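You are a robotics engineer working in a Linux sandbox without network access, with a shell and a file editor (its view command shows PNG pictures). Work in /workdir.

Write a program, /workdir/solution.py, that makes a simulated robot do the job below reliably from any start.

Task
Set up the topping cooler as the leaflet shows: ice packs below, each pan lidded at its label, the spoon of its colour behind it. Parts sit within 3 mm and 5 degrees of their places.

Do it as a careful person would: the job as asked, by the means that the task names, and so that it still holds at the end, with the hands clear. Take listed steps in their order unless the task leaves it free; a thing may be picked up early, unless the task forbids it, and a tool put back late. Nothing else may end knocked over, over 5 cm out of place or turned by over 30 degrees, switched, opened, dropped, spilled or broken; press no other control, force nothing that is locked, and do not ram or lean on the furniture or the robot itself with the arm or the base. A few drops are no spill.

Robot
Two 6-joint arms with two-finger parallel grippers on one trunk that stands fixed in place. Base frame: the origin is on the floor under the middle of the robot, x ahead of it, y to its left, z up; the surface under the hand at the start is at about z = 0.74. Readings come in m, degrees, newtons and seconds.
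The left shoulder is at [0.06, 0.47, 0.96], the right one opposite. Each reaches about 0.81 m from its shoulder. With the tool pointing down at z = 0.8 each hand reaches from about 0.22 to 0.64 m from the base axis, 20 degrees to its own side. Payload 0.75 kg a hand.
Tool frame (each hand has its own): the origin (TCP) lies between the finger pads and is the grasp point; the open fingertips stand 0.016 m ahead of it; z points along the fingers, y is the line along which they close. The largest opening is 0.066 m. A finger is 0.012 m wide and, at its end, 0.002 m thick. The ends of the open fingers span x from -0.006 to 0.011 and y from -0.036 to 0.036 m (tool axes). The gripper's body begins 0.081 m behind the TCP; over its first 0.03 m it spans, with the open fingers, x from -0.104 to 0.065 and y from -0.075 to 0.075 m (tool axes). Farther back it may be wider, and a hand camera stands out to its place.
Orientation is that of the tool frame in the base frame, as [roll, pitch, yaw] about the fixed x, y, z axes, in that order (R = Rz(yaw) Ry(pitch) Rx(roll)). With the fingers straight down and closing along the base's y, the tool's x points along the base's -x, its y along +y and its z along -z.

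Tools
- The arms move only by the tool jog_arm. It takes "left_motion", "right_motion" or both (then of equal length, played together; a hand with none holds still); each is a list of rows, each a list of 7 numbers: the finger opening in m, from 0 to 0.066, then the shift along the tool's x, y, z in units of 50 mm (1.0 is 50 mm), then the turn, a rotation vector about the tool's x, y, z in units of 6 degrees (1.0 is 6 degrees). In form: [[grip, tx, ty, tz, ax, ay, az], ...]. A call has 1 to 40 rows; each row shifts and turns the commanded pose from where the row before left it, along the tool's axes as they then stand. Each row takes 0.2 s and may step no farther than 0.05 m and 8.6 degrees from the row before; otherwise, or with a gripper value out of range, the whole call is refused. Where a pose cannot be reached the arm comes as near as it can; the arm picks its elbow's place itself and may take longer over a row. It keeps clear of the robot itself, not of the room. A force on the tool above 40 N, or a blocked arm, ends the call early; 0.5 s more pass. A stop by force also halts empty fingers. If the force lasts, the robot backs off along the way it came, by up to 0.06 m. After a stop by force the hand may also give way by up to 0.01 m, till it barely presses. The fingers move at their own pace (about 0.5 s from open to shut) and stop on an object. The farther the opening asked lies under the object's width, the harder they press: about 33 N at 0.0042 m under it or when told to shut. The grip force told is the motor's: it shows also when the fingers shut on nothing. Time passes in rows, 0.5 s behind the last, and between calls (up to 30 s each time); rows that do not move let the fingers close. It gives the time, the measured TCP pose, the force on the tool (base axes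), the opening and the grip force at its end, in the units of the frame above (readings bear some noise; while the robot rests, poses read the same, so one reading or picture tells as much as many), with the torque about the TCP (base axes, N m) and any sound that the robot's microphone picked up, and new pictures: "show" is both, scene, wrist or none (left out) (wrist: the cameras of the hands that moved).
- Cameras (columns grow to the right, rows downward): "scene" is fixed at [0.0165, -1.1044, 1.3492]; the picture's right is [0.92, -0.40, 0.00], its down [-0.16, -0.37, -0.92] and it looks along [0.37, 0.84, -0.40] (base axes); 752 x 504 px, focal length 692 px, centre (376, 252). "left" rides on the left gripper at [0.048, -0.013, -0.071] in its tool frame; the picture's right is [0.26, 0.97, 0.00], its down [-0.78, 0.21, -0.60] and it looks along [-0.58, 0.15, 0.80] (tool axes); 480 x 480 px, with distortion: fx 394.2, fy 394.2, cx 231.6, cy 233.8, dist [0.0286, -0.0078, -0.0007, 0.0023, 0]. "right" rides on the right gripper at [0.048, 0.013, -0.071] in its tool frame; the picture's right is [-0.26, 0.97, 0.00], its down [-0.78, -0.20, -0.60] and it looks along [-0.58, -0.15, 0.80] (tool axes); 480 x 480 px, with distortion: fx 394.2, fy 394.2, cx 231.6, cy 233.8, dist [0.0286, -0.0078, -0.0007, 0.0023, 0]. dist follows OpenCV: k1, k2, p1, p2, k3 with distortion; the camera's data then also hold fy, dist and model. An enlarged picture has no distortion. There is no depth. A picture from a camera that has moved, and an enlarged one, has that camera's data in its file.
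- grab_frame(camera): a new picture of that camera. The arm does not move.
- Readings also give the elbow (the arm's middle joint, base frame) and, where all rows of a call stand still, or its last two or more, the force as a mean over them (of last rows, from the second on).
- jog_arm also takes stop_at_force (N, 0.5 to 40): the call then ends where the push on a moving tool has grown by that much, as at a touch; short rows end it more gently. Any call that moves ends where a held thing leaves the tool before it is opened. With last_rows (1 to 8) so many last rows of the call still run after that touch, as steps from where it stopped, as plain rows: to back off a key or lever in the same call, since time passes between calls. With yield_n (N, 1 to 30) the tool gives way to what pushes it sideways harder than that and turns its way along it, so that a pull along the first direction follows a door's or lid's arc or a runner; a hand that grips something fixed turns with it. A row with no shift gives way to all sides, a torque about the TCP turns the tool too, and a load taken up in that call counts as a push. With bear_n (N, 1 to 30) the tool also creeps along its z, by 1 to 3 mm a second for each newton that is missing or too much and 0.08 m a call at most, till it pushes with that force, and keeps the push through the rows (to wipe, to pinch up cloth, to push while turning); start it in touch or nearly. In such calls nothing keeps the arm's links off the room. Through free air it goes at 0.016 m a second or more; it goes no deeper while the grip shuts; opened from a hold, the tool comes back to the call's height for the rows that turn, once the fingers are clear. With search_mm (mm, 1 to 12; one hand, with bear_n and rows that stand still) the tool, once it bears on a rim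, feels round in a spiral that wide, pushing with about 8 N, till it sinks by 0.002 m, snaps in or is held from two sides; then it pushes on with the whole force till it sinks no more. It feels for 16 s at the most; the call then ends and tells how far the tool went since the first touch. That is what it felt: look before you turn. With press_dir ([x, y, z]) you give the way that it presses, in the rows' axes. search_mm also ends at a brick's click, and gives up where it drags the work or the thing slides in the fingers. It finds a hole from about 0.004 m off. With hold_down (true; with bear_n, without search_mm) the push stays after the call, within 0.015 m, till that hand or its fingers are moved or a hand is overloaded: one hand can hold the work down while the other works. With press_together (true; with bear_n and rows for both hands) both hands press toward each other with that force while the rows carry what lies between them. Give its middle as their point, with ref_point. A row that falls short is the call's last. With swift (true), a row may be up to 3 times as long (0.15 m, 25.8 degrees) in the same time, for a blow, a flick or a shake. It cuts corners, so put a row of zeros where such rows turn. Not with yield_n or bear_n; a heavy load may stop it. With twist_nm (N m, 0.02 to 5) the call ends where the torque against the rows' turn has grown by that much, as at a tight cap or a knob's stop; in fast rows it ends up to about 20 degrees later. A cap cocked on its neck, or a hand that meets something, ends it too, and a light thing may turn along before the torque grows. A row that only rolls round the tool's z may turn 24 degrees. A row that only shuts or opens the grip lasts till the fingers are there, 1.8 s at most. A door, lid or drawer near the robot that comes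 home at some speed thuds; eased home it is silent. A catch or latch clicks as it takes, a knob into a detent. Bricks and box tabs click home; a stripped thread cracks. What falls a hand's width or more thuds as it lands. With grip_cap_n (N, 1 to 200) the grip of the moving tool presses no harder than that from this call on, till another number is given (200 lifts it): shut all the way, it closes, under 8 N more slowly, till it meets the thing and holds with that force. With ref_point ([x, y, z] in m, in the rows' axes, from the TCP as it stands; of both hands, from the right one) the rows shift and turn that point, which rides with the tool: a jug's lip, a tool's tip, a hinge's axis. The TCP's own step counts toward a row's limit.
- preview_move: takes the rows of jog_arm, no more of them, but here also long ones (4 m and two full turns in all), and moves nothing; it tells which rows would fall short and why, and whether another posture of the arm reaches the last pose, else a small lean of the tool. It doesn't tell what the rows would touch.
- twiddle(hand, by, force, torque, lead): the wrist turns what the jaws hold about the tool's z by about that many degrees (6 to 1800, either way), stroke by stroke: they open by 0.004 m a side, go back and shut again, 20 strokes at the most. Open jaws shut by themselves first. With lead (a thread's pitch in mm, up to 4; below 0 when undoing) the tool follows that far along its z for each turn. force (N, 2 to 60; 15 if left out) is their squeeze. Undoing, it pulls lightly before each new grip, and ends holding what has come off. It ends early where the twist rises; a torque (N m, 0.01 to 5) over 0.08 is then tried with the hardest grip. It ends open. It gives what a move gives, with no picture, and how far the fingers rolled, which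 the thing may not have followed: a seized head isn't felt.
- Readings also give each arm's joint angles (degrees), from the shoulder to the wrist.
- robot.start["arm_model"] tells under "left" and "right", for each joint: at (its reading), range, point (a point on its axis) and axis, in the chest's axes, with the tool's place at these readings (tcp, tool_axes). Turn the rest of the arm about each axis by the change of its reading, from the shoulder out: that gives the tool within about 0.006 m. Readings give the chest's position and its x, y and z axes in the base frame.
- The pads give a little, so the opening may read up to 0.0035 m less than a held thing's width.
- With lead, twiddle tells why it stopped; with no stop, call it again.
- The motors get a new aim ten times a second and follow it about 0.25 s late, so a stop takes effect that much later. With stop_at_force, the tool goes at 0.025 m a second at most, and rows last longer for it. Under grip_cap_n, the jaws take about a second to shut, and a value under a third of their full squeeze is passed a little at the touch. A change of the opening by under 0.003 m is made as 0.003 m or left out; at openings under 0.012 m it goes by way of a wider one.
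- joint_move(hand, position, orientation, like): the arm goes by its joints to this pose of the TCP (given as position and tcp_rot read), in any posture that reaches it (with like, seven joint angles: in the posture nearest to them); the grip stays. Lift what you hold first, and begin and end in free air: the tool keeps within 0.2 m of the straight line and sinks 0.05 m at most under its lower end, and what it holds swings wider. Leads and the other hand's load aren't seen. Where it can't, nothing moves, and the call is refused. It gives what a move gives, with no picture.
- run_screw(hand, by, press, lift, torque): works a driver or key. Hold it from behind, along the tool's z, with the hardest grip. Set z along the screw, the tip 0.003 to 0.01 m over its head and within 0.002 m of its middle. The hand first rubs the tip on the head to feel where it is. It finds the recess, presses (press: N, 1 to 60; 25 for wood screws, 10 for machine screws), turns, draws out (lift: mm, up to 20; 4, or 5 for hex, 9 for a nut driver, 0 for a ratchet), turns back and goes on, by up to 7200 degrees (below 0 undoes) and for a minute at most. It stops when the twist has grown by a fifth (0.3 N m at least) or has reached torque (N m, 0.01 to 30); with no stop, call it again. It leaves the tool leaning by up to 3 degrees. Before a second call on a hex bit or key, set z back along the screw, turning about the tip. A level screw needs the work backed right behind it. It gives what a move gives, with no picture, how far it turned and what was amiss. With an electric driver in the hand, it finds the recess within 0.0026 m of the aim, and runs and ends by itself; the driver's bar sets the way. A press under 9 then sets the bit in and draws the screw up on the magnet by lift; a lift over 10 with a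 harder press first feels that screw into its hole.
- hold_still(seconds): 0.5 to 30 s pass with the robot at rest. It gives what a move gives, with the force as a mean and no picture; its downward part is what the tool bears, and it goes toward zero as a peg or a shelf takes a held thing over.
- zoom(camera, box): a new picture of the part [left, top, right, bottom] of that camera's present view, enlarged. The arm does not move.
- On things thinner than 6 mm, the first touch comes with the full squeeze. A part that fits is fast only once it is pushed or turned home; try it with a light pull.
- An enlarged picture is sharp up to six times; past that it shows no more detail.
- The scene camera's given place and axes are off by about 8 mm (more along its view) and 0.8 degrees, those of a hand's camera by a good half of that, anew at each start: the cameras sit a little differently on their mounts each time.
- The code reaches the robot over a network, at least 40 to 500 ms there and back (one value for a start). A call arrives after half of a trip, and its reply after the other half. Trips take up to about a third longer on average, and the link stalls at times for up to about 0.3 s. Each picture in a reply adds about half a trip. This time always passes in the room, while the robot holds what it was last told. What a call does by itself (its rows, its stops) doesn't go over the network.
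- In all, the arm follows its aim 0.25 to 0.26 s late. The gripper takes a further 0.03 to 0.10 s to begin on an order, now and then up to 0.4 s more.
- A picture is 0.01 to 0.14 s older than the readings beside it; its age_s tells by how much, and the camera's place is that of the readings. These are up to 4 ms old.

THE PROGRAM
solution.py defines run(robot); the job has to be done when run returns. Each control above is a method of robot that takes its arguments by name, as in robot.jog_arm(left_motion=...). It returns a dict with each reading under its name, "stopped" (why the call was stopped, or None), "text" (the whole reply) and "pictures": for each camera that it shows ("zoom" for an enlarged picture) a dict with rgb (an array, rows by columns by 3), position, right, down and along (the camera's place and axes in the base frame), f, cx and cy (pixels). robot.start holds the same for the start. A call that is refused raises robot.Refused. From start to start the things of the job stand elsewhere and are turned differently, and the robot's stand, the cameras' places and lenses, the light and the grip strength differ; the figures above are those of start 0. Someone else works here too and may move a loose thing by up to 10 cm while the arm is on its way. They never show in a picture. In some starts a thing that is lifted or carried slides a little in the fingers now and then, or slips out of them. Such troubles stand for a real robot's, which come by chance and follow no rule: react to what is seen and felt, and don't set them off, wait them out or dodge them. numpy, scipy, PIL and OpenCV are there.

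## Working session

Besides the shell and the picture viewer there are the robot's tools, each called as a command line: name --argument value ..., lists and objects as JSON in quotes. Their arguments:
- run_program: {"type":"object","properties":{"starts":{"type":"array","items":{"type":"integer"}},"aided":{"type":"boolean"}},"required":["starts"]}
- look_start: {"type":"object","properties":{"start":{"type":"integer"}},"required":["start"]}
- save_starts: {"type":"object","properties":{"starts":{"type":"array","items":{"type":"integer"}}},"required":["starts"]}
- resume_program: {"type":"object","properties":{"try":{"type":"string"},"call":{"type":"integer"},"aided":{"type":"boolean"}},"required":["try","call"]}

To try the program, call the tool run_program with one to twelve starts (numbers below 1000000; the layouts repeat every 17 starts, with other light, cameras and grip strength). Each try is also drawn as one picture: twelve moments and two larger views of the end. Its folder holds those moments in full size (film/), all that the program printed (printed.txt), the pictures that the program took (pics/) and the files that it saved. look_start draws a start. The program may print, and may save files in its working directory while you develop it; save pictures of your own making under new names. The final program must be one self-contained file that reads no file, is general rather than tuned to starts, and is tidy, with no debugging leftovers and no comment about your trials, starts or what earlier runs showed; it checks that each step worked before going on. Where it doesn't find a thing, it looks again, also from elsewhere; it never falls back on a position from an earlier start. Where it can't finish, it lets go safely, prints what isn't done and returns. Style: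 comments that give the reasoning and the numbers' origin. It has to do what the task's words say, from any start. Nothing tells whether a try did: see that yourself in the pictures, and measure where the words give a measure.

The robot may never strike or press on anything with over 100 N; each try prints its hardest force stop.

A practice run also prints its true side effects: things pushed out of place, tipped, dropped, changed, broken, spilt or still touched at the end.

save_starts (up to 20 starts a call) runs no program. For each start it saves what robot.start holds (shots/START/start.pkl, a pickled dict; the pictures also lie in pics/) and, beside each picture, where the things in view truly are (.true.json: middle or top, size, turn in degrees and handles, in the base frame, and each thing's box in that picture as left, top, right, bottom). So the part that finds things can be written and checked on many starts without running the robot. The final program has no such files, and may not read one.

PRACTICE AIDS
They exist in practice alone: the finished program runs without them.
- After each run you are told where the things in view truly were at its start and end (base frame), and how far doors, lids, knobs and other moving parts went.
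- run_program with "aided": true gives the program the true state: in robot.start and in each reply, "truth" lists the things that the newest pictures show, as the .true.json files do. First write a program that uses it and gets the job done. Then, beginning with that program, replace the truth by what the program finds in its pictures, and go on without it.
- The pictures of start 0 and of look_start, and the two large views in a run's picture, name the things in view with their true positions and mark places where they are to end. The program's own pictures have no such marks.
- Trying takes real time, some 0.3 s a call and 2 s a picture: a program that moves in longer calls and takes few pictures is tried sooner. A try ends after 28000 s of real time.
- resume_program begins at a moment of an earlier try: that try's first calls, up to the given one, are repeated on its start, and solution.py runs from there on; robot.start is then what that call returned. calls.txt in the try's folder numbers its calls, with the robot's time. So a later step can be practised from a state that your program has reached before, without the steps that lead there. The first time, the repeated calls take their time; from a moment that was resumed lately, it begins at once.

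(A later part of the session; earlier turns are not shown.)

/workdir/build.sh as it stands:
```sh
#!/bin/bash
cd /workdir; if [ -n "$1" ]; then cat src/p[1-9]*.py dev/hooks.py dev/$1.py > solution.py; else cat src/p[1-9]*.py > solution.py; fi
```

```bash
cd /workdir && cat src/p7_search.py
```

```text
# ---------------------------------------------------------------------------- finding things

COLOURS = ('red', 'blue', 'brown')
LYING = pose((-65 * MM, 0, 5 * MM), rot_y(np.pi / 2))       # a spoon on its back, from its spot on the counter
# For each kind: its colour class (None: its own colour) and the mean height of what has that colour, mm.
LOOKS = {'cooler': ('dark', 36), 'leaflet': ('pale', 3), 'frame': ('pale', 10), 'stand': ('pale', 30),
         'lid': ('pale', 9), 'ice pack': ('cyan', 12), 'pan': (None, 48), 'spoon': (None, 6)}
CELL = 3 * MM
MAP = np.stack(np.meshgrid(np.arange(0.19, 0.96, CELL), np.arange(-0.66, 0.66, CELL), [TABLE]), -1)[:, :, 0]


def colour_classes(world, view):
    """Masks of the picture's colours.  They are taken relative to the counter's beige, which
    cancels exposure and colour cast; white and grey things are then 0.15 to 0.4 less warm."""
    if view.classes is None:
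        spots = apply(inv(world.camera(view.camera, view.readings)), MAP[::3, ::3].reshape(-1, 3))
        seen = np.log(view.colours(view.project(spots)[None])[0] + 8)[view.inside(spots)]
        warm, red = seen[:, 0] - seen[:, 2], seen[:, 0] - seen[:, 1]
        beige = seen[(warm > 0.13) & (warm < 0.55) & (red < 0.75 * warm) & (seen.mean(1) > np.log(85))]
        if len(beige) > 60:
            world.counter_colour[view.camera] = np.median(beige, 0)
        r, g, b = np.moveaxis(np.log(np.maximum(view.image, 0) + 8) - world.counter_colour[view.camera], 2, 0)
        light, warm, red = (r + g + b) / 3, r - b, r - g
        grey = (warm < -0.13) & (warm > -0.43)
        cyan = (warm < -0.43) & (red < 0.5 * warm) & (light > -0.7)
        view.classes = {'bare': (np.abs(warm) < 0.11) & (np.abs(red) < 0.05) & (light > -0.7),
                        'pale': grey & (light > -0.5), 'dark': grey & (light < -0.25), 'cyan': cyan,
                        'blue': (warm < -0.43) & ~cyan, 'red': red > 0.45,
                        'brown': (red > 0.06) & (red < 0.45) & (light < -0.25)}
    return view.classes


def colour_at(world, views, points, thing=None):
    """For each colour class, its share among the sightings of these points; None if there are few."""
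    votes = []
    for view in views:
        p = apply(inv(world.camera(view.camera, view.readings)), points)
        p = p[view.inside(p)]
        u, v = view.project(p[world.visibility(view, thing)(p)]).round().astype(int).T
        votes.append([mask[v, u] for mask in colour_classes(world, view).values()])
    votes = np.concatenate(votes, 1)
    return dict(zip(views[0].classes, votes.mean(1))) if votes.shape[1] > len(points) / 4 else None


def colour_of(thing):
    return LOOKS[thing.kind][0] or thing.colour


def coloured_points(thing):
    """Points on what has the thing's colour, which for a pan is only its collar."""
    return thing.shape.skin[thing.shape.skin[:, 2] > 37 * MM] if thing.kind == 'pan' else thing.shape.skin


def outlines(world, view, things):
    """A picture that is 1 where these things are, else 0."""
    back, mask = inv(world.camera(view.camera, view.readings)), np.zeros(view.size[::-1], np.float32)
    for thing in things:
        for box in thing.shape.boxes:
            points = apply(back @ thing.pose(view.readings), corners(*box)).reshape(8, 3)
            if points[:, 2].min() > 0.01:
                cv2.fillConvexPoly(mask, cv2.convexHull(view.project(points).round().astype(np.int32)), 1)
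    return mask


def colour_map(world, views, thing):
    """A plan of the counter: 1 where the thing's colour shows, -1 where another does, 0 where
    the robot or a known thing is in the way."""
    total, count = np.zeros((2, *MAP.shape[:2]), np.float32)
    for view in views:
        back = inv(world.camera(view.camera, view.readings))
        free = (world.robot_depth(view) > 8) * (1 - outlines(world, view, [t for t in world.things if t is not thing]))
        points = apply(back, MAP + UP * LOOKS[thing.kind][1] * MM)
        pixel = view.project(points)
        # A view counts by how steeply it looks down, which is how true its plan is.
        weight = view.inside(points) * view.colours(pixel, free) * (unit(points) @ back[:3, 2]) ** 4
        total += weight * view.colours(pixel, colour_classes(world, view)[colour_of(thing)] * np.float32(2) - 1)
        count += weight
    return total / np.maximum(count, 0.02)


def candidates(world, views, thing, count):
    """The poses on the counter at which the thing's footprint fits its colour best."""
    plan = colour_map(world, views, thing)
    rest = LYING if thing.kind == 'spoon' else np.eye(4)
    boxes = thing.shape.boxes
    if thing.kind == 'leaflet':     # only its foot lies in the counter's plane
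        boxes = [np.array([boxes[0, 0], boxes[0, 1] * (-0.7, 1, 1)])]
    # The cooler and the leaflet face the robot; the parts but the spoons look the same from both ends.
    span = {'cooler': 40, 'leaflet': 40, 'spoon': 180}.get(thing.kind, 90)
    yaws, half = np.arange(-span, span, 5) * DEG, int(thing.shape.size / 2 / CELL) + 7
    scores = []
    for yaw in yaws:
        inner = np.zeros((2 * half + 1, 2 * half + 1), np.float32)
        for box in boxes:
            outline = apply(pose(rotation=rot_z(yaw)) @ rest, corners(*box)).reshape(8, 3)[:, :2] / CELL + half
            cv2.fillConvexPoly(inner, cv2.convexHull((outline * 8).round().astype(np.int32)), 1, shift=3)
        ring = cv2.dilate(inner, cv2.getStructuringElement(cv2.MORPH_ELLIPSE, (11, 11))) - inner
        scores.append(cv2.filter2D(plan, -1, inner / inner.sum() - 0.7 * ring / ring.sum(),
                                   borderType=cv2.BORDER_CONSTANT))
    best, turn = np.max(scores, 0), np.argmax(scores, 0)
    found = []
    least = max(0.6, 0.7 * best.max())      # a perfect match gives 1.7, a plain area of the colour 0.3
    while len(found) < count and best.max() > least:
        cell = np.unravel_index(best.argmax(), best.shape)
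        found.append(on_table(*MAP[cell][:2], yaws[turn[cell]]) @ rest)
        best[np.linalg.norm(MAP - MAP[cell], axis=2) < 0.045] = 0
    return found


def standing(mm, degrees):
    """The doubt about a thing that rests on the counter, whose height and level are known well."""
    return sigmas(np.array([mm, mm, 1.2]), np.array([0.2, 0.2, degrees]))


def trespasses(world, thing):
    """Does the thing, as now estimated, lie deep inside another?  Then the fit has slid onto that one."""
    middle = apply(thing.pose(), thing.shape.boxes.mean(1))
    hollow = {'lid': world.all('pan'), 'spoon': world.all('cooler') + world.all('stand')}.get(thing.kind, [])
    return any((box_distance(apply(back, middle), shape.boxes) < -1.5 * MM).mean() > 0.3
               for shape, back in world.obstacles([thing, *hollow]))


def locate(world, views, thing, guesses):
    """Try (pose, doubt) guesses for a thing against the pictures' edges, and keep the best one; of
    nearly equal ones, the first.  False, with nothing changed, if none is borne out.
    """
    before, best, outcome = world.belief.snapshot(), SUPPORT[thing.kind] + 0.05, None
    for T, doubt in guesses:
        thing.estimate.value = T
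        # Doubts are given in level axes, also for a spoon that lies.
        world.belief.forget(thing.estimate, doubt, pose(thing.shape.middle * (thing.kind == 'spoon'), T[:3, :3].T))
        fits = [(world.fit(view, thing), view) for view in views]
        fits = sorted([f for f in fits if f[0]], key=lambda f: -f[0].support * f[0].count)
        if fits:
            world.take_in(fits[0][1], thing, fits[0][0])
            # The other views are now judged strictly, against what the first one has found.
            again = [fits[0][0]] + [world.fit(view, thing, learn=True) for _, view in fits[1:4]]
            counts, supports = np.array([(f.count, f.support) for f in again if f]).T
            score = counts @ supports / (counts.sum() + 5)
            if score > best and not trespasses(world, thing):
                best, outcome = score + 0.02, world.belief.snapshot()
        world.belief.restore(before)
    world.belief.restore(outcome or before)
    return outcome is not None


def on_counter(world, views, thing):
    """Guesses for a thing that rests anywhere on the counter; a spoon may lie on either face."""
    doubt = standing(15, 4) if thing.kind in ('cooler', 'leaflet') else standing(6, 5)
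    faces = (np.eye(4), HALF_TURN) if thing.kind == 'spoon' else (np.eye(4),)
    return [(T @ face, doubt) for T in candidates(world, views, thing, 4) for face in faces]


def colour_space(world, views, thing, origin, size):
    """A grid of cells in the room: 1 where all views show the thing's colour, and down to -1 as
    they show others.  Where a known thing of that colour would explain it, it counts 0.3."""
    cells = (np.indices(size).reshape(3, -1).T * CELL + origin).astype(np.float32).reshape(-1, size[2], 3)
    alike = [t for t in world.things if t is not thing and colour_of(t) == colour_of(thing)]
    votes, backs = [], [inv(world.camera(view.camera, view.readings)).astype(np.float32) for view in views]
    for view, back in zip(views, backs):
        image = np.where(colour_classes(world, view)[colour_of(thing)], 1 - 0.7 * outlines(world, view, alike), -2)
        points = apply(back, cells)
        votes.append(view.colours(view.project(points), image.astype(np.float32)) * view.inside(points))
    votes = np.array(votes)
    likely = (votes > 0.2).sum(0) > 1
    votes = votes[:, likely]
    for vote, view, back in zip(votes, views, backs):
        visible, points = world.visibility(view, thing), apply(back, cells[likely])
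        vote *= np.concatenate([visible(part) for part in np.array_split(points, len(points) // 20000 + 1)])
    space = np.full(likely.shape, -1, np.float32)
    space[likely] = np.maximum(votes.sum(0) / np.maximum((votes != 0).sum(0), 2), -1)
    return space.reshape(size)


def tumbled(world, views, thing, near):
    """Guesses for a part that has fallen within 0.24 m of a point, and may lie aslant on other things.

    A crowd of random poses climbs toward the one that is best filled with the part's colour.
    """
    origin, size = np.r_[near[:2] - 0.24, TABLE - 2 * CELL], np.array([160, 160, 56])
    space, rng = colour_space(world, views, thing, origin, size), np.random.default_rng(0)
    marks = coloured_points(thing)
    middle = marks.mean(0)
    marks = rng.permutation(marks - middle)[:120] * 0.95
    seeds = np.argwhere(gaussian_filter(space, 1) > -0.1)
    if not len(seeds):
        return []
    count, spoon = 6000, thing.kind == 'spoon'
    places = origin + rng.choice(seeds, count) * CELL
    turns = (Rotation.from_rotvec(rng.uniform(-np.pi, np.pi, (count, 1)) * UP)
             * Rotation.from_rotvec(rng.normal(size=(count, 3)) * (1, 1, 0) * 15 * DEG)
             * Rotation.from_matrix(LYING[:3, :3] if spoon else np.eye(3))).as_matrix()
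    for blur in (4, 2.5, 1.5, 1, 0.7):
        field = gaussian_filter(np.maximum(space, -0.3 if blur > 2 else -1), blur)

        def score(places, turns):
            points = places[:, None] + marks @ turns.transpose(0, 2, 1)
            return map_coordinates(field, ((points - origin) / CELL).T, order=1, cval=-1).mean(0)

        scores = score(places, turns)
        for _ in range(int(30 / blur)):
            stride = rng.uniform(0, blur * CELL, (len(places), 1))
            moved = places + rng.normal(size=places.shape) * stride
            turned = turns @ Rotation.from_rotvec(rng.normal(size=places.shape) * stride / thing.shape.reach).as_matrix()
            trial = score(moved, turned)
            better = trial > scores
            places[better], turns[better], scores[better] = moved[better], turned[better], trial[better]
        best = np.argsort(-scores)[:len(places) * 2 // 5]
        places, turns = places[best], turns[best]
    found = []
    for place, R in zip(places, turns):
        T = pose(place - R @ middle, R)
        if (spoon or R[2, 2] > 0.3) and all(mismatch(thing.shape, T, other) > 5 * MM for other in found):
            found.append(T)
    faces = (np.eye(4), HALF_TURN) if spoon else (np.eye(4),)
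    return [(T @ face, sigmas(3, 6)) for T in found[:4] for face in faces]


def mismatch(shape, A, B):
    """How far a shape's corners at pose A lie from its corners at pose B, whichever way round."""
    return cKDTree(apply(A, shape.corners)).query(apply(B, shape.corners))[0].max()


# ---------------------------------------------------------------------------- looking round

# Places (m), headings and tilts (degrees) of the left hand that together show its half of the counter.
SURVEY = ((0.30, 0.38, 1.08, -5, -8), (0.47, 0.34, 1.03, -10, -8), (0.36, 0.16, 1.02, -25, -10),
          (0.28, 0.18, 1.05, 5, -14))


def look_round(world, arm, shift=0.0):
    """Pictures of an arm's half of the counter; shift moves all viewpoints outward."""
    poses = [pose((x - shift / 2, (y + shift) * arm.side, z), lean((heading + 200 * shift) * arm.side * DEG, tilt * DEG))
             for x, y, z, heading, tilt in SURVEY]
    return world.look_from(arm, [arm.reach(T, 1) for T in poses])


def look_down(world, arm, cooler, front=0.0):
    """A picture of the cooler from straight above, or from that far in front.  Opposite edges then
    show alike, so that the drawings' errors cancel.  It is in a list, which may be empty."""
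    options, C = [], cooler.pose()
    for heading, tilt in itertools.product(range(0, 360, 10), range(-50, 21, 10)):
        T = world.aim(arm, apply(C, UP * RIM * MM), heading * DEG, tilt * DEG, 0.28)
        q, camera = arm.reach(T, 1), inv(C) @ T @ arm.mount.value
        if q is not None:
            crosswise = abs(camera[0, 1])       # lengthwise it fits between the fingers
            options.append((np.linalg.norm(camera[:2, 3] + (front, 0)) / 0.015 + 4 * crosswise + strain(arm, q), q))
    for _, q in sorted(options, key=lambda o: o[0])[:6]:
        views = world.look_from(arm, [q])
        if views:
            return views
    return []


def calibrate_mount(world, arm, views):
    """Find the camera's true place on the hand from the fingers' outlines.  In the mean of several
    pictures the room blurs away, also where it is as dark as the fingers.  False if they do not show."""
    views = [view for view in views if view.camera == arm.name]
    if not views:
        return False
    mean = copy.copy(views[0])
    mean.image = np.mean([view.image for view in views], 0)
    relation = (lambda: inv(arm.mount.value)), [arm.mount]
    fit = fit_edges(draw_fingers(mean.readings[arm.name].opening), mean, *world.belief.expect(*relation),
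                    lambda points: np.ones(len(points), bool))
    if fit is None or fit.support < 0.5:
        return False
    world.belief.fuse(*relation, fit.pose, fit.information)
    return True


def look_at_cooler(world, arm, cooler, count=6):
    """Pictures of the cooler from postures as unlike as can be, so that each joint's offset shows."""
    obstacles, neighbour = world.obstacles(), world.keep_off(world.other(arm))
    options = []
    for heading, tilt, distance in itertools.product(range(0, 360, 15), range(-60, 61, 10), (0.27, 0.34)):
        T = world.aim(arm, cooler.pose()[:3, 3] + UP * 0.05, heading * DEG, tilt * DEG, distance)
        q = arm.reach(T, 1)
        if (q is not None and (T @ arm.mount.value)[2, 2] < -0.5 and abs(q[3]) < 120 * DEG
                and abs(q[5]) < 150 * DEG and world.room(arm, q, obstacles, neighbour) > 0.02):
            options.append(q)
    chosen = [arm.true_joints()]
    for _ in range(min(count, len(options))):
        chosen.append(max(options, key=lambda q: np.linalg.norm((q - chosen) * (2, 2, 2, 1, 1.5, 0.7), axis=1).min()))
    return world.look_from(arm, sorted(chosen[1:], key=lambda q: q[5]))


def calibrate_arms(world, cooler, views, ignorant):
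    """Find the joints' offsets from all pictures of the cooler; False if they do not agree.

    A first fit, made with degrees of doubt, may settle on the wrong one of two close edges.  So
    there are three rounds, each from the last one's result with less doubt, the best fits first.
    """
    unknowns = [cooler.estimate] + [arm.offset for arm in world.arms.values()]
    doubts = [standing(15, 3), Arm.OFFSET, Arm.OFFSET]
    for share in (1, 0.4, 0.2):
        values = [unknown.value for unknown in unknowns]
        world.belief.restore(ignorant)
        for unknown, value, doubt in zip(unknowns, values, doubts):
            unknown.value = value
            world.belief.forget(unknown, np.maximum(doubt * share, np.minimum(doubt, standing(2, 0.5))))
        cooler.estimate.value = on_table(*values[0][:2, 3], yaw_of(values[0]))
        for view in views:
            view.depth = None
        fits = [(world.fit(view, cooler), view) for view in views]
        supports = []
        for _, view in sorted([f for f in fits if f[0] and f[0].count > 100], key=lambda f: -f[0].support):
            for arm in world.arms.values():
                arm.unsettle(0)
            fit = world.fit(view, cooler, learn=True)
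            supports.append(fit.support if fit else 0)
    for arm in world.arms.values():
        arm.unsettle(0)
    return len(supports) >= 6 and np.median(supports) > SUPPORT['cooler'] + 0.08
```

```bash
cd /workdir && cat src/p8_plan.py; cat dev/hooks.py dev/e8.py; cat dev/bad.sh dev/sum.sh
```

```text
# ---------------------------------------------------------------------------- planning

# tool: its pose in the thing's frame; width: of what it grips; opening: to come and go with.
Grip = namedtuple('Grip', 'tool width opening cost')
# A way to have the fingers on a thing that is at a pose.
Stance = namedtuple('Stance', 'cost arm grip thing joints')
# A part's way in one hand: to its seat (final), or to a spot on the counter.
Leg = namedtuple('Leg', 'cost take give final')
TIPS = np.array([2.25, 0, 16]) * MM     # the point between the fingertips, in tool axes
SLACK = 8 * MM                          # how much the fingers open to let go
LOOK, NEAR = 0.055, 0.024               # heights over a grip for the first and the last look
TOPPLING = pose((-65 * MM, 0, 0), rot_y(17 * DEG))      # a spoon with its weight 20 mm behind its tip


def make_grips(x, y, z, heading, width, opening, cost=0.0, steepest=60, deeper=0):
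    """Grips with the fingertips' lowest corner at (x, y, z) mm, in all tilts and from both ends."""
    grips = []
    for turn, tilt in itertools.product((0, 180), range(-steepest, steepest + 1, 10)):
        R = lean((heading + turn) * DEG, tilt * DEG)
        tip = np.array([x, y, z + 5 * abs(np.sin(tilt * DEG))]) + deeper * R[:, 2]      # the tips are 10 mm wide
        grips.append(Grip(pose(tip * MM - R @ TIPS, R), width * MM, opening * MM, cost))
    return grips


def askew(grip):
    """(tool pose, cost) turned or rolled about the fingertips.  A last resort, as the part then has
    to square up with the closing pads, which it does the less readily the wider it is."""
    tip, level = apply(grip.tool, TIPS), np.cross(grip.tool[:3, 1], UP)
    for roll, yaw in itertools.product((0, 8, -8), (0, 12, -12, 24, -24)):
        turn = pose(tip + UP * abs(roll) * DEG * grip.opening / 2, rot_z(yaw * DEG) @ rot(level * roll * DEG))
        yield turn @ pose(-tip) @ grip.tool, (abs(roll) / 3 + (yaw / 8) ** 2) * grip.width / 0.014


# Grips cost more the farther they are from a part's middle, as it may then turn in the fingers.
GRIPS = {
    # By the front wall or a side wall, with the tips 3 mm over the ledge inside it.
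    'cooler': [g for y in range(-90, 91, 30) for g in make_grips(WELL - 72, y, LEDGE + 3, 90, 9, 28)]
              + [g for x in (-40, 0, 40) for y in (-127, 127) for g in make_grips(WELL + x, y, LEDGE + 3, 0, 9, 28)],
    # The tips stay 3 mm over the cooler's ribs.
    'ice pack': [g for x in range(-36, 37, 12) for g in make_grips(x, 0, 9, 0, 54, 66, (x / 20) ** 2)],
    # By a cross bar; a rail serves only to fetch a frame that lies far away.
    'frame': [g for x in (-39.5, 39.5) for y in (-36, -24, -12, 0, 12, 24, 36)
              for g in make_grips(x, y, 3.5, 90, 28.2, 42, (y / 24) ** 2)]
             + [g for y in (-58.2, 58.2) for g in make_grips(0, y, 3.5, 0, 13.6, 30, 4)],
    # By the collar, with the tips 8 mm over the frame.
    'pan': [g for x in (-14, 0, 14) for g in make_grips(x, 0, 42, 0, 58, 66, (x / 14) ** 2)],
    # By the knob's sides or ends.
    'lid': [g for x in (-6, 0, 6) for g in make_grips(x, 0, 13.5, 0, 14, 34, (x / 12) ** 2)]
           + make_grips(0, 0, 13.5, 90, 32, 50, 1.5),
    # By the handle's end, the tips ending just past its axis so that it can also be laid on the counter.
    # With the camera right over it, too little of it shows.
    'spoon': [g._replace(cost=g.cost + 4 * max(1 - abs(apply(g.tool, (0.048, 0, -0.071))[0]) / 0.04, 0))
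              for z in (114, 102) for g in make_grips(0, 0, z, 0, 13.4, 36, (114 - z) / 12, 70, 1.5)],
}
# Heights of a part over its seat, mm: for a look, just over its guides, and for letting go.  The
# height is kept to 2 mm only, and a part that touches its seat can no longer be lined up.
ENTRY = {'ice pack': (66, 10, 2), 'frame': (34, 17, 2), 'pan': (52, 37, 2), 'lid': (26, 9, 3), 'spoon': (74, 60, 1.2)}


def releases(kind, seat):
    """(pose, cost) at which a part may be let go so that it ends on its seat, cheapest first.

    Far seats are out of reach unless the hand is higher, or leans farther toward the robot, than
    a square grip allows.  So an ice pack may be set down on one edge or corner, and a spoon may be
    turned a little in its slot and left to slide the last of the way.
    """
    found = [(seat, 0), (seat @ HALF_TURN, 0)]
    if kind == 'spoon':
        found = [(shifted(seat @ pose(rotation=rot_z(yaw * DEG) @ rot_y(2 * DEG)), UP * high * MM), high / 2 + abs(yaw))
                 for high in (0, 5, 10) for yaw in (0, 3, -3, 6, -6)]
    if kind == 'ice pack':
        found = []
        for roll, pitch in itertools.product((0, 4, -4, 8, -8), (0, 5, -5, 10, -10, 15, -15)):
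            corner = pose(np.array([np.sign(pitch) * 48.5, -np.sign(roll) * 23, 4]) * MM)   # inside its rounding
            T = seat @ corner @ pose(rotation=rot((roll * DEG, 0, 0)) @ rot_y(pitch * DEG)) @ inv(corner)
            found += [(T @ turn, abs(roll) / 2 + abs(pitch) / 3) for turn in (np.eye(4), HALF_TURN)]
    return sorted(found, key=lambda f: f[1])


def strain(arm, q):
    """What speaks against a posture: a stretched arm is limp, a straight wrist unsteady, a joint
    near its end leaves no room to correct, and a camera that looks level sees little."""
    read = (q - arm.offset.value) / DEG
    spare = np.minimum(read - arm.LOW / DEG, arm.HIGH / DEG - read)
    T = arm.fk(q)
    return (max(55 - read[2], 0) ** 2 / 250 + max(30 - abs(read[4]), 0) ** 2 / 200
            + (np.maximum(12 - spare[3:], 0) ** 2).sum() / 100 + 3 * (1 + T[2, 2])
            + 2 * (1 + (T @ arm.mount.value)[2, 2]) + 0.5 * (q[4] < 0))


class Planner:
    """Chooses hand, grip and, if no one grip serves for taking and placing, a spot in between.

    setbacks are (posture, cost) of earlier tries with this part, which are not repeated lightly.
    """

    def __init__(self, world, thing, setbacks):
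        self.world, self.thing, self.setbacks = world, thing, setbacks
        self.obstacles = world.obstacles([thing])
        self.rest = LYING if thing.kind == 'spoon' else np.eye(4)
        # How it may be let go on a spot, and the cost.  No grip serves for both faces of a spoon
        # that lies, so one that is held from behind is stood on its tip and left to fall on its back.
        self.drops = [(self.rest, 0)] + [(TOPPLING, 10)] * (thing.kind == 'spoon')
        self.grips = [(arm, grip) for arm in world.arms.values() for grip in GRIPS[thing.kind]]

    def stances(self, T, grips, rise, extra=0.0, ways=lambda grip: [(grip.tool, 0)]):
        """The reachable stances at a pose of the thing, cheapest first; clearance is not yet checked."""
        found = []
        for arm, grip in grips:
            for tool, cost in ways(grip):
                tool = T @ tool
                if tool[2, 2] > -0.3 or np.linalg.norm(arm.wrist(tool)) > 0.6:
                    continue
                for bend in (1, -1):
                    q = arm.reach(tool, bend)
                    above = None if q is None else arm.reach(shifted(tool, UP * rise), bend)
                    if above is not None and np.abs(above - q).max() < 60 * DEG:
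                        shunned = sum(c for p, c in self.setbacks if np.abs(p - q).max() < 8 * DEG)
                        effort = (strain(arm, q) + strain(arm, above)) / 2
                        found.append(Stance(extra + cost + shunned + effort, arm, grip, T, q))
        return sorted(found, key=lambda s: s.cost + s.grip.cost)

    def cleared(self, stance, taking):
        """The stance with the cost of narrow gaps added, or None if the hand would touch something."""
        grip = stance.grip
        points, margin = stance.arm.body(stance.joints, grip.opening if taking else min(grip.width + SLACK, OPEN))
        gap = self.world.distances(points, self.obstacles, 0.015)
        if grip is stance.arm.grip:
            gap += 2 * MM       # the margins were for the errors of taking, which are known by now
        else:                   # the open fingers are close to the thing itself by design
            gap = np.minimum(gap, self.world.distances(points, [(self.thing.shape, inv(stance.thing))]) + 1.5 * MM)
        gap -= margin
        tips, rest = gap[margin < 0.2 * MM].min(), gap[margin >= 0.2 * MM].min()
        if min(tips, rest) < 0.4 * MM:
            return None
        return stance._replace(cost=stance.cost + (max(2.5 * MM - tips, 0) + max(4 * MM - rest, 0)) / (2 * MM))

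    def best(self, stances, taking, count=200):
        return list(itertools.islice(filter(None, (self.cleared(s, taking) for s in stances)), count))

    def takes(self, count=200):
        """The stances to begin with: for a held part the present one, with the grip as it truly is."""
        T = self.thing.pose()
        if self.thing.in_hand():
            arm = self.thing.holder
            arm.grip = arm.grip._replace(tool=inv(self.thing.estimate.value), cost=0)
            return [Stance(0, arm, arm.grip, T, arm.true_joints())]
        return (self.best(self.stances(T, self.grips, LOOK), True, count)
                or self.best(self.stances(T, self.grips, LOOK, ways=askew), True))

    def gives(self, targets, grips):
        """The stances at the (pose, cost) targets; dear targets count only if the cheap ones will not do."""
        found = []
        for T, cost in targets:
            if cost < min([s.cost + s.grip.cost for s in found], default=np.inf):
                found += self.best(self.stances(T, grips, ENTRY[self.thing.kind][0] * MM, cost), False)
        return found

    def pair(self, takes, gives, final):
        """The cheapest leg with one hand and grip.  A pan must stay level on it, and no part
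        should swing about as the wrist bends over."""
        legs = [Leg(a.cost + b.cost + a.grip.cost + np.abs(a.joints - b.joints).max() / 4
                    + 4 * (a.joints[4] * b.joints[4] < 0), a, b, final)
                for a in takes for b in gives if a.arm is b.arm and a.grip is b.grip]
        for leg in sorted(legs, key=lambda leg: leg.cost):
            if self.thing.kind != 'pan' or self.world.line(leg.take.arm, leg.take.joints, leg.give.joints):
                return leg
        return None

    def spots(self):
        """Free spots on the counter in front of the robot, with 20 mm all round."""
        for y, x in itertools.product((0, 0.06, -0.06, 0.12, -0.12, 0.2, -0.2, 0.3, -0.3, 0.4), (0.3, 0.35, 0.4, 0.46)):
            for yaw in range(0, 360, 30):
                spot = on_table(x, y, yaw * DEG)
                points = apply(spot @ self.rest, self.thing.shape.skin)
                # The counter's near edge is at x = 0.15 to 0.2.
                if points[:, 0].min() > 0.23 and self.world.distances(points, self.obstacles, floor=False).min() > 0.02:
                    yield spot

    def at_spot(self, T, known, taking):
        """The best stances at a spot with the hands and grips of the known ones."""
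        grips = list({(s.arm.name, id(s.grip)): (s.arm, s.grip) for s in known}.values())
        return self.best(self.stances(T, grips, LOOK), taking, 4)

    @staticmethod
    def varied(stances, rest):
        """The best few for each hand, of those whose grip also suits the thing at that rest on the counter."""
        def steep(s):
            return (rest @ s.grip.tool)[2, 2]

        ranked = sorted([s for s in stances if steep(s) < -0.3], key=lambda s: s.cost + s.grip.cost + 3 * steep(s))
        return [s for name in ('left', 'right') for s in [s for s in ranked if s.arm.name == name][:10]]

    def plan(self, targets, patience):
        """The next leg: to one of the targets or, if that saves more than 'patience', by way of a spot."""
        takes, gives = self.takes(), self.gives(targets, self.grips)
        if not takes:
            raise Trouble(f'no hand can take the {self.thing.name}')
        if targets and not gives:
            raise Trouble(f'no hand gets to the place of the {self.thing.name}')
        own = self.gives(targets, [(takes[0].arm, takes[0].grip)]) if self.thing.in_hand() else gives
        best = self.pair(takes, own, True)
        bound = best.cost - patience if best else np.inf
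        gives = self.varied(gives, self.rest)
        for drop, extra in self.drops:
            firsts = self.varied(takes, drop)
            first_least, second_least = (min([s.cost + s.grip.cost for s in group], default=50) for group in (firsts, gives))
            for spot in self.spots():
                if bound < first_least + extra + second_least + 2.5:    # no two legs can be much cheaper
                    break
                first = self.pair(firsts, self.at_spot(spot @ drop, firsts, False), False)
                if first and first.cost + extra + second_least < bound:
                    # If no second leg exists, a spot near the middle at least brings the part within reach.
                    second = self.pair(self.at_spot(spot @ self.rest, gives, True), gives, True)
                    cost = first.cost + extra + (second.cost if second else 50 + 50 * abs(spot[1, 3]))
                    if cost < bound:
                        bound, best = cost, first
        if best is None:
            raise Trouble(f'there is no place to set down the {self.thing.name}')
        return best




# ======== development hooks (not part of the final program)
cv2.setNumThreads(1)
import pickle, time, sys, os, types, traceback
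np.set_printoptions(precision=3, suppress=True, linewidth=170)
LOG = open('log.txt', 'w')
def say(*a):
    print(*a, file=LOG, flush=True)
log = say
_m = types.ModuleType('soln'); sys.modules['soln'] = _m
for _c in (Job, World, Arm, Thing, Belief, Unknown, Shape, View, Reading, Grip, Stance, Leg):
    _c.__module__ = 'soln'; setattr(_m, _c.__name__, _c)
class Loader(pickle.Unpickler):
    def find_class(s, module, name):
        return globals()[name] if name in ('Job','World','Arm','Thing','Belief','Unknown','Shape','View','Reading','Grip','Stance','Leg') else super().find_class(module, name)
    def persistent_load(s, key): return s.robot if key == 'robot' else SHAPES[key[6:]] if key.startswith('shape:') else [] if key == 'views' else (Trouble,) if key == 'faults' else {}
class Saver(pickle.Pickler):
    def persistent_id(s, o):
        if isinstance(o, Recorder): return 'robot'
        if isinstance(o, Shape): return 'shape:' + [k for k, v in SHAPES.items() if v is o][0]
        if o is s.job.views: return 'views'
        if o is s.job.faults: return 'faults'
        if any(o is a.skins for a in s.job.world.arms.values()): return 'skins'
def save_state(job, name):
    os.makedirs('state', exist_ok=True)
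    p = Saver(open(f'state/{name}.pkl', 'wb')); p.job = job; p.dump(job)
def _d(s):
    T = s.arm.fk(s.joints); return f"c={s.cost:.1f} tilt={np.arccos(-T[2,2])/DEG:.0f}{'F' if T[2,0]>0 else ''} q={(s.joints/DEG).round().astype(int)}"
_plan = Planner.plan
def plan(self, targets, patience):
    R = self.world.robot; t0 = time.time(); save_state(R.job, f'leg{R.n:04d}')
    leg = _plan(self, targets, patience); a, b = leg.take, leg.give
    say(f"{'leg' if self.thing.in_hand() else 'LEG'} call {R.n} t={R.last['time_s']:.0f} {self.thing.name} {a.arm.name} g={a.grip.cost:.1f} at {a.thing[:3,3]} {_d(a)} -> {'seat' if leg.final else 'spot'} {b.thing[:3,3]} {_d(b)} ({time.time()-t0:.0f}s)")
    return leg
Planner.plan = plan
_fits = []
_fit = World.fit
def fit(self, view, thing, learn=False):
    f = _fit(self, view, thing, learn); _fits.append(f"{view.camera[0]}{f.count}:{f.support:.2f}" if f else view.camera[0] + '-'); return f
World.fit = fit
_measure = measure
def measure(world, views, thing, *doubts, **k):
    old = thing.estimate.value; _fits.clear(); r = _measure(world, views, thing, *doubts, **k)
    if r is not None: say('    see', thing.name, r, *_fits, (between(old, thing.estimate.value) / sigmas(1, 1)).round(1))
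    return r
_locate = locate
def locate(world, views, thing, guesses):
    _fits.clear(); r = _locate(world, views, thing, guesses)
    say('  LOCATE', thing.name, r, thing.pose()[:3, 3], [T[:2, 3].round(2).tolist() for T, _ in guesses], *[f for f in _fits if f[1] != '-'][:24]); return r
_settle, _follow, _trace = World.settle, World.follow, []
def follow(self, arm, path):
    _follow(self, arm, path)
    if _trace: _trace.append(np.linalg.norm(arm.miss(_trace[0], arm.true_joints()), axis=1).max() / MM)
    elif len(path) > 6: say('      move', self.robot.n, arm.name, len(path), (path[-1] / DEG).round(), ((path[-1] - arm.true_joints()) / DEG).round(1))
def settle(self, arm, T, tolerance, tries=8):
    _trace[:] = [T, np.linalg.norm(arm.miss(T, arm.true_joints()), axis=1).max() / MM]
    try: return _settle(self, arm, T, tolerance, tries)
    finally: say('      settle', self.robot.n, np.array(_trace[1:]).round(1), (arm.bias / DEG).round(1)); _trace.clear()
World.settle, World.follow = settle, follow
_inspect = inspect
def inspect(world, arm, cooler, latest=None):
    _inspect(world, arm, cooler, latest); job = world.robot.job
    for t in job.seats:
        if t.holder is cooler:
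            d, a = job.offset(t)
            say('  OFF' if t is latest or latest is None else '  off', arm.name, t.name, (d / MM).round(1), round(a / DEG, 1), 'TRUE', true_error(job, t, job.seats[t]))
_find_again = Job.find_again
def find_again(self, thing):
    R = self.world.robot; say('FIND', R.n, thing.name, thing.pose()[:3, 3]); save_state(self, f'leg{R.n:04d}'); t0 = time.time()
    _find_again(self, thing)
    say('FOUND', R.n, thing.name, apply(thing.pose(), thing.shape.middle), round(yaw_of(thing.pose()) / DEG), thing.pose()[2, :3], thing.holder and thing.holder.name, R.seen.get(NAMES.get(thing.name, 'topping cooler')), f'{time.time() - t0:.0f}s')
Job.find_again = find_again
def draw(world, view):
    im = np.clip(view.image, 0, 255).astype(np.uint8)
    for t in world.things:
        if t.kind == 'leaflet': continue
        M = inv(world.camera(view.camera, view.readings)) @ t.pose(view.readings)
        for u in edge_samples(t.shape, view, M, world.visibility(view, t), 5).pixel:
            cv2.circle(im, tuple(u.round().astype(int)), 0, (255, 0, 255) if t.in_hand() else (0, 255, 0), -1)
    return im
class Recorder:
    def __init__(s, robot):
        s.seen = {}; s.r = robot; s.start = robot.start; s.Refused = robot.Refused; s.n = 0; s.file = open('calls.pkl', 'wb'); pickle.dump(robot.start, s.file); s.truth = robot.start.get('truth'); s.last = robot.start; s.job = None; s.view = None
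    def watch(s, truth):
        for name in {t['name'] for t in truth}:
            s.seen[name] = [(t['centre'], t['yaw'], t['tilt']) for t in truth if t['name'] == name]
    def flush(s):
        if s.view is not None and s.job.seats:
            os.makedirs('ov', exist_ok=True)
            cv2.imwrite(f'ov/{s.n:04d}.jpg', draw(s.job.world, s.view)[..., ::-1], [1, 95, cv2.IMWRITE_JPEG_SAMPLING_FACTOR, cv2.IMWRITE_JPEG_SAMPLING_FACTOR_444])
        s.view = None
    def __getattr__(s, name):
        f = getattr(s.r, name)
        def call(**kw):
            s.flush(); s.n += 1
            try: reply = f(**kw)
            except s.Refused as e:
                say('REFUSED', s.n, name, e); pickle.dump((name, kw, None), s.file); raise
            keep = {k: v for k, v in reply.items() if k != 'text' or reply.get('stopped')}
            keep['pictures'] = {c: {**p, 'rgb': cv2.imencode('.png', p['rgb'])[1]} for c, p in (reply.get('pictures') or {}).items()}
            pickle.dump((name, kw, keep), s.file); s.file.flush()
            if reply.get('truth'): s.watch(reply['truth']); s.truth = reply['truth']
            if 'left_position' in reply: s.last = reply
            if reply.get('stopped'): say('STOPPED', s.n, reply['text'][:300])
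            for line in reply['text'].split('\n'):
                if 'sound' in line.lower() or 'heard' in line.lower(): say('SOUND', s.n, line)
            return reply
        return call
    def save(s): s.flush(); s.file.close()
_picture = World.picture
def picture(self, *a, **k):
    view = _picture(self, *a, **k); R = self.robot
    if isinstance(R, Recorder) and R.job:
        R.view = view
        if R.job.seats: save_state(R.job, f'pic{R.n:04d}'); say('   picture', R.n, view.camera)
    return view
World.picture = picture
_print = print
def print(*a, **k):
    if 'file' not in k: say('PRINT', *a)
    _print(*a, **k)
_job_init = Job.__init__
def job_init(self, robot):
    _job_init(self, robot); robot.job = self
Job.__init__ = job_init
plain_run = run
def run(robot):
    R = Recorder(robot); t0 = time.time()
    try: plain_run(R)
    except Exception: print(traceback.format_exc())
    finally: R.save(); say('END', R.n, R.last['time_s'], time.time() - t0)
def resumed(robot, folder, name, body):
    R = Recorder(robot); R.start = pickle.load(open(f'/workdir/runs/{folder}/calls.pkl', 'rb')); R.n = int(name[3:]); R.last = {'time_s': 0}
    L = Loader(open(f'/workdir/runs/{folder}/state/{name}.pkl', 'rb')); L.robot = R; R.job = L.load(); t0 = time.time()
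    try: body(R, R.job, R.job.world)
    except Exception: print(traceback.format_exc())
    finally: R.save(); say('END', R.n, R.last['time_s'], time.time() - t0)
def truth_of(R, word):
    return [(t['centre'], t['yaw'], t['tilt']) for t in R.truth or [] if word in t['name']]
NAMES = {'ice pack': 'ice pack', 'frame': 'pan frame', 'red pan': 'strawberry pan', 'blue pan': 'blueberry pan', 'brown pan': 'chocolate chip pan', 'lid': 'topping lid', 'red spoon': 'red topping spoon', 'blue spoon': 'blue topping spoon', 'brown spoon': 'brown topping spoon'}
_note_truth = Recorder.flush
def flush(s):
    for t in s.truth or []:
        if t['name'] == 'topping cooler': s.__dict__['cooler_truth'] = t
    _note_truth(s)
Recorder.flush = flush
def true_error(job, thing, seat):
    R = job.world.robot; c = R.__dict__.get('cooler_truth')
    if not c: return None
    C = on_table(*c['centre'][:2], (c['yaw'] + 90) * DEG); want = apply(C @ seat, thing.shape.middle)
    ts = [t for t in R.truth or [] if t['name'] == NAMES[thing.name]]
    if not ts: return None
    t = min(ts, key=lambda t: np.linalg.norm(t['centre'] - want))
    return (C[:3, :3].T @ (t['centre'] - want) / MM).round(1), round((t['yaw'] - c['yaw'] + 45) % 90 - 45, 1), t['tilt']
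_drag = drag
def drag(world, thing, stance, shift):
    R = world.robot; say('LEG drag', R.n, thing.pose()[:3, 3], shift[:2, 3], round(yaw_of(shift) / DEG), stance.arm.name, _d(stance), R.__dict__.get('cooler_truth')); save_state(R.job, f'leg{R.n:04d}')
    _drag(world, thing, stance, shift); say('LEG dragged', R.n, thing.pose()[:3, 3], yaw_of(thing.pose()) / DEG, truth_of(R, 'cooler'))
#!/bin/bash
for d in /workdir/runs/$1_start${2:-*}; do echo "=== $d $(grep -c '^LEG' $d/log.txt) legs"; grep -E "FIND|FOUND|PRINT|STOPPED|SOUND|REFUSED|MOVED|END|Error" $d/log.txt | sed -E 's/array//; s/  +/ /g' | uniq -c | cut -c5-${3:-170} | head -${4:-14}; done
#!/bin/bash
for d in /workdir/runs/$1_start${2:-*}; do echo "=== $d"; grep -E "^LEG|OFF|FIND|FOUND|PRINT|STOPPED|SOUND|REFUSED|MOVED|END|Error" $d/log.txt | sed -E 's/ g=[0-9.]+//; s/ q=\[[^]]*\]//g; s/array//; s/  +/ /g; s/ call//; s/tilt=//g; s/ 0\.7[0-9]* *\]/]/g' | cut -c1-${3:-150}; done
```

```bash
cd /workdir && cp -r src src_025b && ./build.sh e8 && python3 -c "import ast;ast.parse(open('solution.py').read())" && df -h . | tail -1 && du -sh runs
```

```text
/dev/vda        252G  8.1G   74G  10% /
6.4G	runs
```

run_program --starts '[12,5,14,15,16,4]' --aided true

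```text
start 12: the program ran to its end; ended at 1533 s after 736 calls; force stops 0; side effects: none; picture: runs/026_start12/film.png
truly, at the start (base frame, m): ice pack middle [0.388, 0.263, 0.75], turned -68.0 degrees; ice pack middle [0.498, 0.347, 0.75], turned -76.0 degrees; pan frame middle [0.764, 0.446, 0.746], turned 76.0 degrees; strawberry pan middle [0.424, -0.28, 0.77], turned -115.0 degrees; topping lid middle [0.618, -0.069, 0.753], turned 88.0 degrees; red topping spoon middle [0.453, 0.514, 0.81], turned -69.0 degrees; blueberry pan middle [0.402, -0.082, 0.77], turned -111.0 degrees; topping lid middle [0.633, -0.159, 0.753], turned -100.0 degrees; blue topping spoon middle [0.495, 0.53, 0.81], turned -69.0 degrees; chocolate chip pan middle [0.495, -0.177, 0.77], turned -90.0 degrees; topping lid middle [0.746, -0.284, 0.753], turned -120.0 degrees; brown topping spoon middle [0.411, 0.498, 0.81], turned -69.0 degrees; topping cooler middle [0.544, 0.12, 0.776], turned -90.0 degrees
truly, at the end (base frame, m): pan frame middle [0.53, 0.12, 0.804], turned 90.0 degrees; strawberry pan middle [0.529, 0.2, 0.806], turned -90.0 degrees; topping lid middle [0.53, 0.041, 0.843], turned 90.0 degrees; red topping spoon middle [0.622, 0.199, 0.821], turned -90.0 degrees; blueberry pan middle [0.529, 0.121, 0.806], turned -90.0 degrees; topping lid middle [0.53, 0.121, 0.843], turned -90.0 degrees; blue topping spoon middle [0.622, 0.121, 0.821], turned -90.0 degrees; chocolate chip pan middle [0.53, 0.041, 0.806], turned 90.0 degrees; topping lid middle [0.529, 0.2, 0.843], turned 90.0 degrees; brown topping spoon middle [0.622, 0.04, 0.821], turned -90.0 degrees; spoon drying stand middle [0.45, 0.513, 0.765], turned -69.0 degrees
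the frame is not where it was; trying again

start 5: the program ran to its end; ended at 1514 s after 876 calls; force stops 0; side effects: none; picture: runs/026_start5/film.png
truly, at the start (base frame, m): ice pack middle [0.416, 0.336, 0.75], turned -91.0 degrees; ice pack middle [0.527, 0.368, 0.75], turned -67.0 degrees; pan frame middle [0.749, 0.438, 0.746], turned 160.0 degrees; strawberry pan middle [0.5, -0.309, 0.77], turned -94.0 degrees; topping lid middle [0.604, -0.085, 0.753], turned -92.0 degrees; red topping spoon middle [0.419, 0.508, 0.81], turned -95.0 degrees; blueberry pan middle [0.452, -0.067, 0.77], turned -99.0 degrees; topping lid middle [0.642, -0.17, 0.753], turned -96.0 degrees; blue topping spoon middle [0.464, 0.504, 0.81], turned -95.0 degrees; chocolate chip pan middle [0.482, -0.186, 0.77], turned -73.0 degrees; topping lid middle [0.719, -0.289, 0.753], turned -72.0 degrees; brown topping spoon middle [0.374, 0.512, 0.81], turned -95.0 degrees; topping cooler middle [0.544, 0.12, 0.776], turned -90.0 degrees
truly, at the end (base frame, m): pan frame middle [0.515, 0.131, 0.804], turned -99.0 degrees; strawberry pan middle [0.526, 0.208, 0.806], turned -99.0 degrees; topping lid middle [0.503, 0.054, 0.843], turned -99.0 degrees; red topping spoon middle [0.617, 0.196, 0.821], turned -99.0 degrees; blueberry pan middle [0.515, 0.131, 0.806], turned -99.0 degrees; topping lid middle [0.515, 0.131, 0.843], turned -99.0 degrees; blue topping spoon middle [0.605, 0.118, 0.821], turned -99.0 degrees; chocolate chip pan middle [0.503, 0.054, 0.806], turned 81.0 degrees; topping lid middle [0.526, 0.208, 0.843], turned 82.0 degrees; brown topping spoon middle [0.593, 0.04, 0.821], turned -99.0 degrees; spoon drying stand middle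 [0.411, 0.507, 0.765], turned -95.0 degrees
the red pan has slipped out of the fingers; trying again
the red pan has slipped out of the fingers; trying again

start 14: the program ran to its end; ended at 1549 s after 926 calls; force stops 0; side effects: none; picture: runs/026_start14/film.png
truly, at the start (base frame, m): ice pack middle [0.364, 0.153, 0.75], turned -120.0 degrees; ice pack middle [0.537, 0.242, 0.75], turned -95.0 degrees; pan frame middle [0.739, 0.349, 0.746], turned 115.0 degrees; strawberry pan middle [0.369, -0.381, 0.77], turned -143.0 degrees; topping lid middle [0.633, -0.237, 0.753], turned -101.0 degrees; red topping spoon middle [0.483, 0.378, 0.81], turned -124.0 degrees; blueberry pan middle [0.424, -0.239, 0.77], turned -93.0 degrees; topping lid middle [0.633, -0.336, 0.753], turned -97.0 degrees; blue topping spoon middle [0.521, 0.353, 0.81], turned -124.0 degrees; chocolate chip pan middle [0.502, -0.329, 0.77], turned -93.0 degrees; topping lid middle [0.573, -0.459, 0.753], turned -87.0 degrees; brown topping spoon middle [0.446, 0.404, 0.81], turned -124.0 degrees; spoon drying stand middle [0.48, 0.381, 0.765], turned -124.0 degrees; topping cooler middle [0.544, -0.03, 0.776], turned -90.0 degrees
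truly, at the end (base frame, m): pan frame middle [0.531, -0.029, 0.804], turned 90.0 degrees; strawberry pan middle [0.53, 0.05, 0.806], turned 90.0 degrees; topping lid middle [0.53, 0.05, 0.843], turned -90.0 degrees; red topping spoon middle [0.622, 0.049, 0.821], turned -90.0 degrees; blueberry pan middle [0.53, -0.029, 0.806], turned -90.0 degrees; topping lid middle [0.53, -0.03, 0.843], turned -90.0 degrees; blue topping spoon middle [0.622, -0.029, 0.821], turned -90.0 degrees; chocolate chip pan middle [0.53, -0.109, 0.806], turned -90.0 degrees; topping lid middle [0.53, -0.109, 0.843], turned -89.0 degrees; brown topping spoon middle [0.622, -0.108, 0.821], turned -90.0 degrees; spoon drying stand middle [0.478, 0.381, 0.765], turned -124.0 degrees
the red pan is not where it was; trying again
the lid is not where it was; trying again

start 15: the program ran to its end; ended at 1038 s after 669 calls; force stops 0; side effects: none; picture: runs/026_start15/film.png
truly, at the start (base frame, m): ice pack middle [0.374, 0.29, 0.75], turned -120.0 degrees; ice pack middle [0.485, 0.332, 0.75], turned -107.0 degrees; pan frame middle [0.774, 0.5, 0.746], turned -54.0 degrees; strawberry pan middle [0.352, -0.266, 0.77], turned 105.0 degrees; topping lid middle [0.649, -0.082, 0.753], turned -67.0 degrees; red topping spoon middle [0.484, 0.484, 0.81], turned -77.0 degrees; blueberry pan middle [0.436, -0.07, 0.77], turned -103.0 degrees; topping lid middle [0.664, -0.179, 0.753], turned -90.0 degrees; blue topping spoon middle [0.528, 0.494, 0.81], turned -77.0 degrees; chocolate chip pan middle [0.494, -0.201, 0.77], turned -81.0 degrees; topping lid middle [0.638, -0.307, 0.753], turned 156.0 degrees; brown topping spoon middle [0.441, 0.473,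 0.81], turned -77.0 degrees; topping cooler middle [0.544, 0.12, 0.776], turned -90.0 degrees
truly, at the end (base frame, m): pan frame middle [0.53, 0.119, 0.804], turned -90.0 degrees; strawberry pan middle [0.529, 0.199, 0.806], turned 90.0 degrees; topping lid middle [0.53, 0.12, 0.843], turned 90.0 degrees; red topping spoon middle [0.622, 0.199, 0.821], turned -90.0 degrees; blueberry pan middle [0.53, 0.12, 0.806], turned -90.0 degrees; topping lid middle [0.529, 0.199, 0.843], turned 90.0 degrees; blue topping spoon middle [0.622, 0.12, 0.821], turned -89.0 degrees; chocolate chip pan middle [0.53, 0.04, 0.806], turned 90.0 degrees; topping lid middle [0.53, 0.04, 0.843], turned 90.0 degrees; brown topping spoon middle [0.622, 0.043, 0.821], turned -90.0 degrees; spoon drying stand middle [0.475, 0.483, 0.765], turned -77.0 degrees

start 16: the program ran to its end; ended at 1294 s after 809 calls; force stops 0; side effects: none; picture: runs/026_start16/film.png
truly, at the start (base frame, m): ice pack middle [0.346, 0.156, 0.75], turned -109.0 degrees; ice pack middle [0.496, 0.196, 0.75], turned -65.0 degrees; pan frame middle [0.756, 0.268, 0.746], turned 155.0 degrees; strawberry pan middle [0.392, -0.456, 0.77], turned 145.0 degrees; topping lid middle [0.633, -0.221, 0.753], turned -76.0 degrees; red topping spoon middle [0.466, 0.349, 0.81], turned -96.0 degrees; blueberry pan middle [0.442, -0.225, 0.77], turned -103.0 degrees; topping lid middle [0.64, -0.327, 0.753], turned -90.0 degrees; blue topping spoon middle [0.51, 0.345, 0.81], turned -96.0 degrees; chocolate chip pan middle [0.471, -0.33, 0.77], turned -84.0 degrees; topping lid middle [0.538, -0.484, 0.753], turned -70.0 degrees; brown topping spoon middle [0.421, 0.354, 0.81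], turned -96.0 degrees; spoon drying stand middle [0.461, 0.35, 0.765], turned -96.0 degrees
truly, at the end (base frame, m): pan frame middle [0.53, -0.03, 0.804], turned 90.0 degrees; strawberry pan middle [0.531, 0.05, 0.806], turned -90.0 degrees; topping lid middle [0.531, -0.029, 0.843], turned -91.0 degrees; red topping spoon middle [0.622, 0.049, 0.821], turned -90.0 degrees; blueberry pan middle [0.531, -0.029, 0.806], turned -90.0 degrees; topping lid middle [0.532, 0.05, 0.843], turned -90.0 degrees; blue topping spoon middle [0.622, -0.03, 0.821], turned -90.0 degrees; chocolate chip pan middle [0.53, -0.109, 0.806], turned -90.0 degrees; topping lid middle [0.53, -0.11, 0.843], turned 90.0 degrees; brown topping spoon middle [0.622, -0.109, 0.821], turned -90.0 degrees; spoon drying stand middle [0.461, 0.35, 0.765], turned -95.0 degrees
the red pan has slipped out of the fingers; trying again

start 4: the program ran to its end; ended at 1332 s after 833 calls; force stops 0; side effects: none; picture: runs/026_start4/film.png
truly, at the start (base frame, m): ice pack middle [0.35, 0.244, 0.75], turned -14.0 degrees; ice pack middle [0.54, 0.345, 0.75], turned -68.0 degrees; pan frame middle [0.717, 0.484, 0.746], turned 98.0 degrees; strawberry pan middle [0.471, -0.262, 0.77], turned -87.0 degrees; topping lid middle [0.64, -0.085, 0.753], turned -90.0 degrees; red topping spoon middle [0.429, 0.478, 0.81], turned -103.0 degrees; blueberry pan middle [0.376, -0.073, 0.77], turned -112.0 degrees; topping lid middle [0.64, -0.176, 0.753], turned -87.0 degrees; blue topping spoon middle [0.473, 0.467, 0.81], turned -103.0 degrees; chocolate chip pan middle [0.512, -0.144, 0.77], turned -92.0 degrees; topping lid middle [0.7, -0.295, 0.753], turned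 -56.0 degrees; brown topping spoon middle [0.385, 0.488, 0.81], turned -103.0 degrees; topping cooler middle [0.544, 0.12, 0.776], turned -90.0 degrees; spoon drying stand middle [0.425, 0.479, 0.765], turned -103.0 degrees
truly, at the end (base frame, m): pan frame middle [0.529, 0.119, 0.804], turned 90.0 degrees; strawberry pan middle [0.529, 0.199, 0.806], turned -90.0 degrees; topping lid middle [0.528, 0.041, 0.843], turned -91.0 degrees; red topping spoon middle [0.622, 0.198, 0.821], turned -90.0 degrees; blueberry pan middle [0.528, 0.12, 0.806], turned -90.0 degrees; topping lid middle [0.529, 0.121, 0.843], turned -90.0 degrees; blue topping spoon middle [0.622, 0.12, 0.821], turned -90.0 degrees; chocolate chip pan middle [0.528, 0.041, 0.806], turned -90.0 degrees; topping lid middle [0.529, 0.199, 0.843], turned 90.0 degrees; brown topping spoon middle [0.622, 0.041, 0.821], turned -90.0 degrees; spoon drying stand middle [0.423, 0.478, 0.765], turned -104.0 degrees
```

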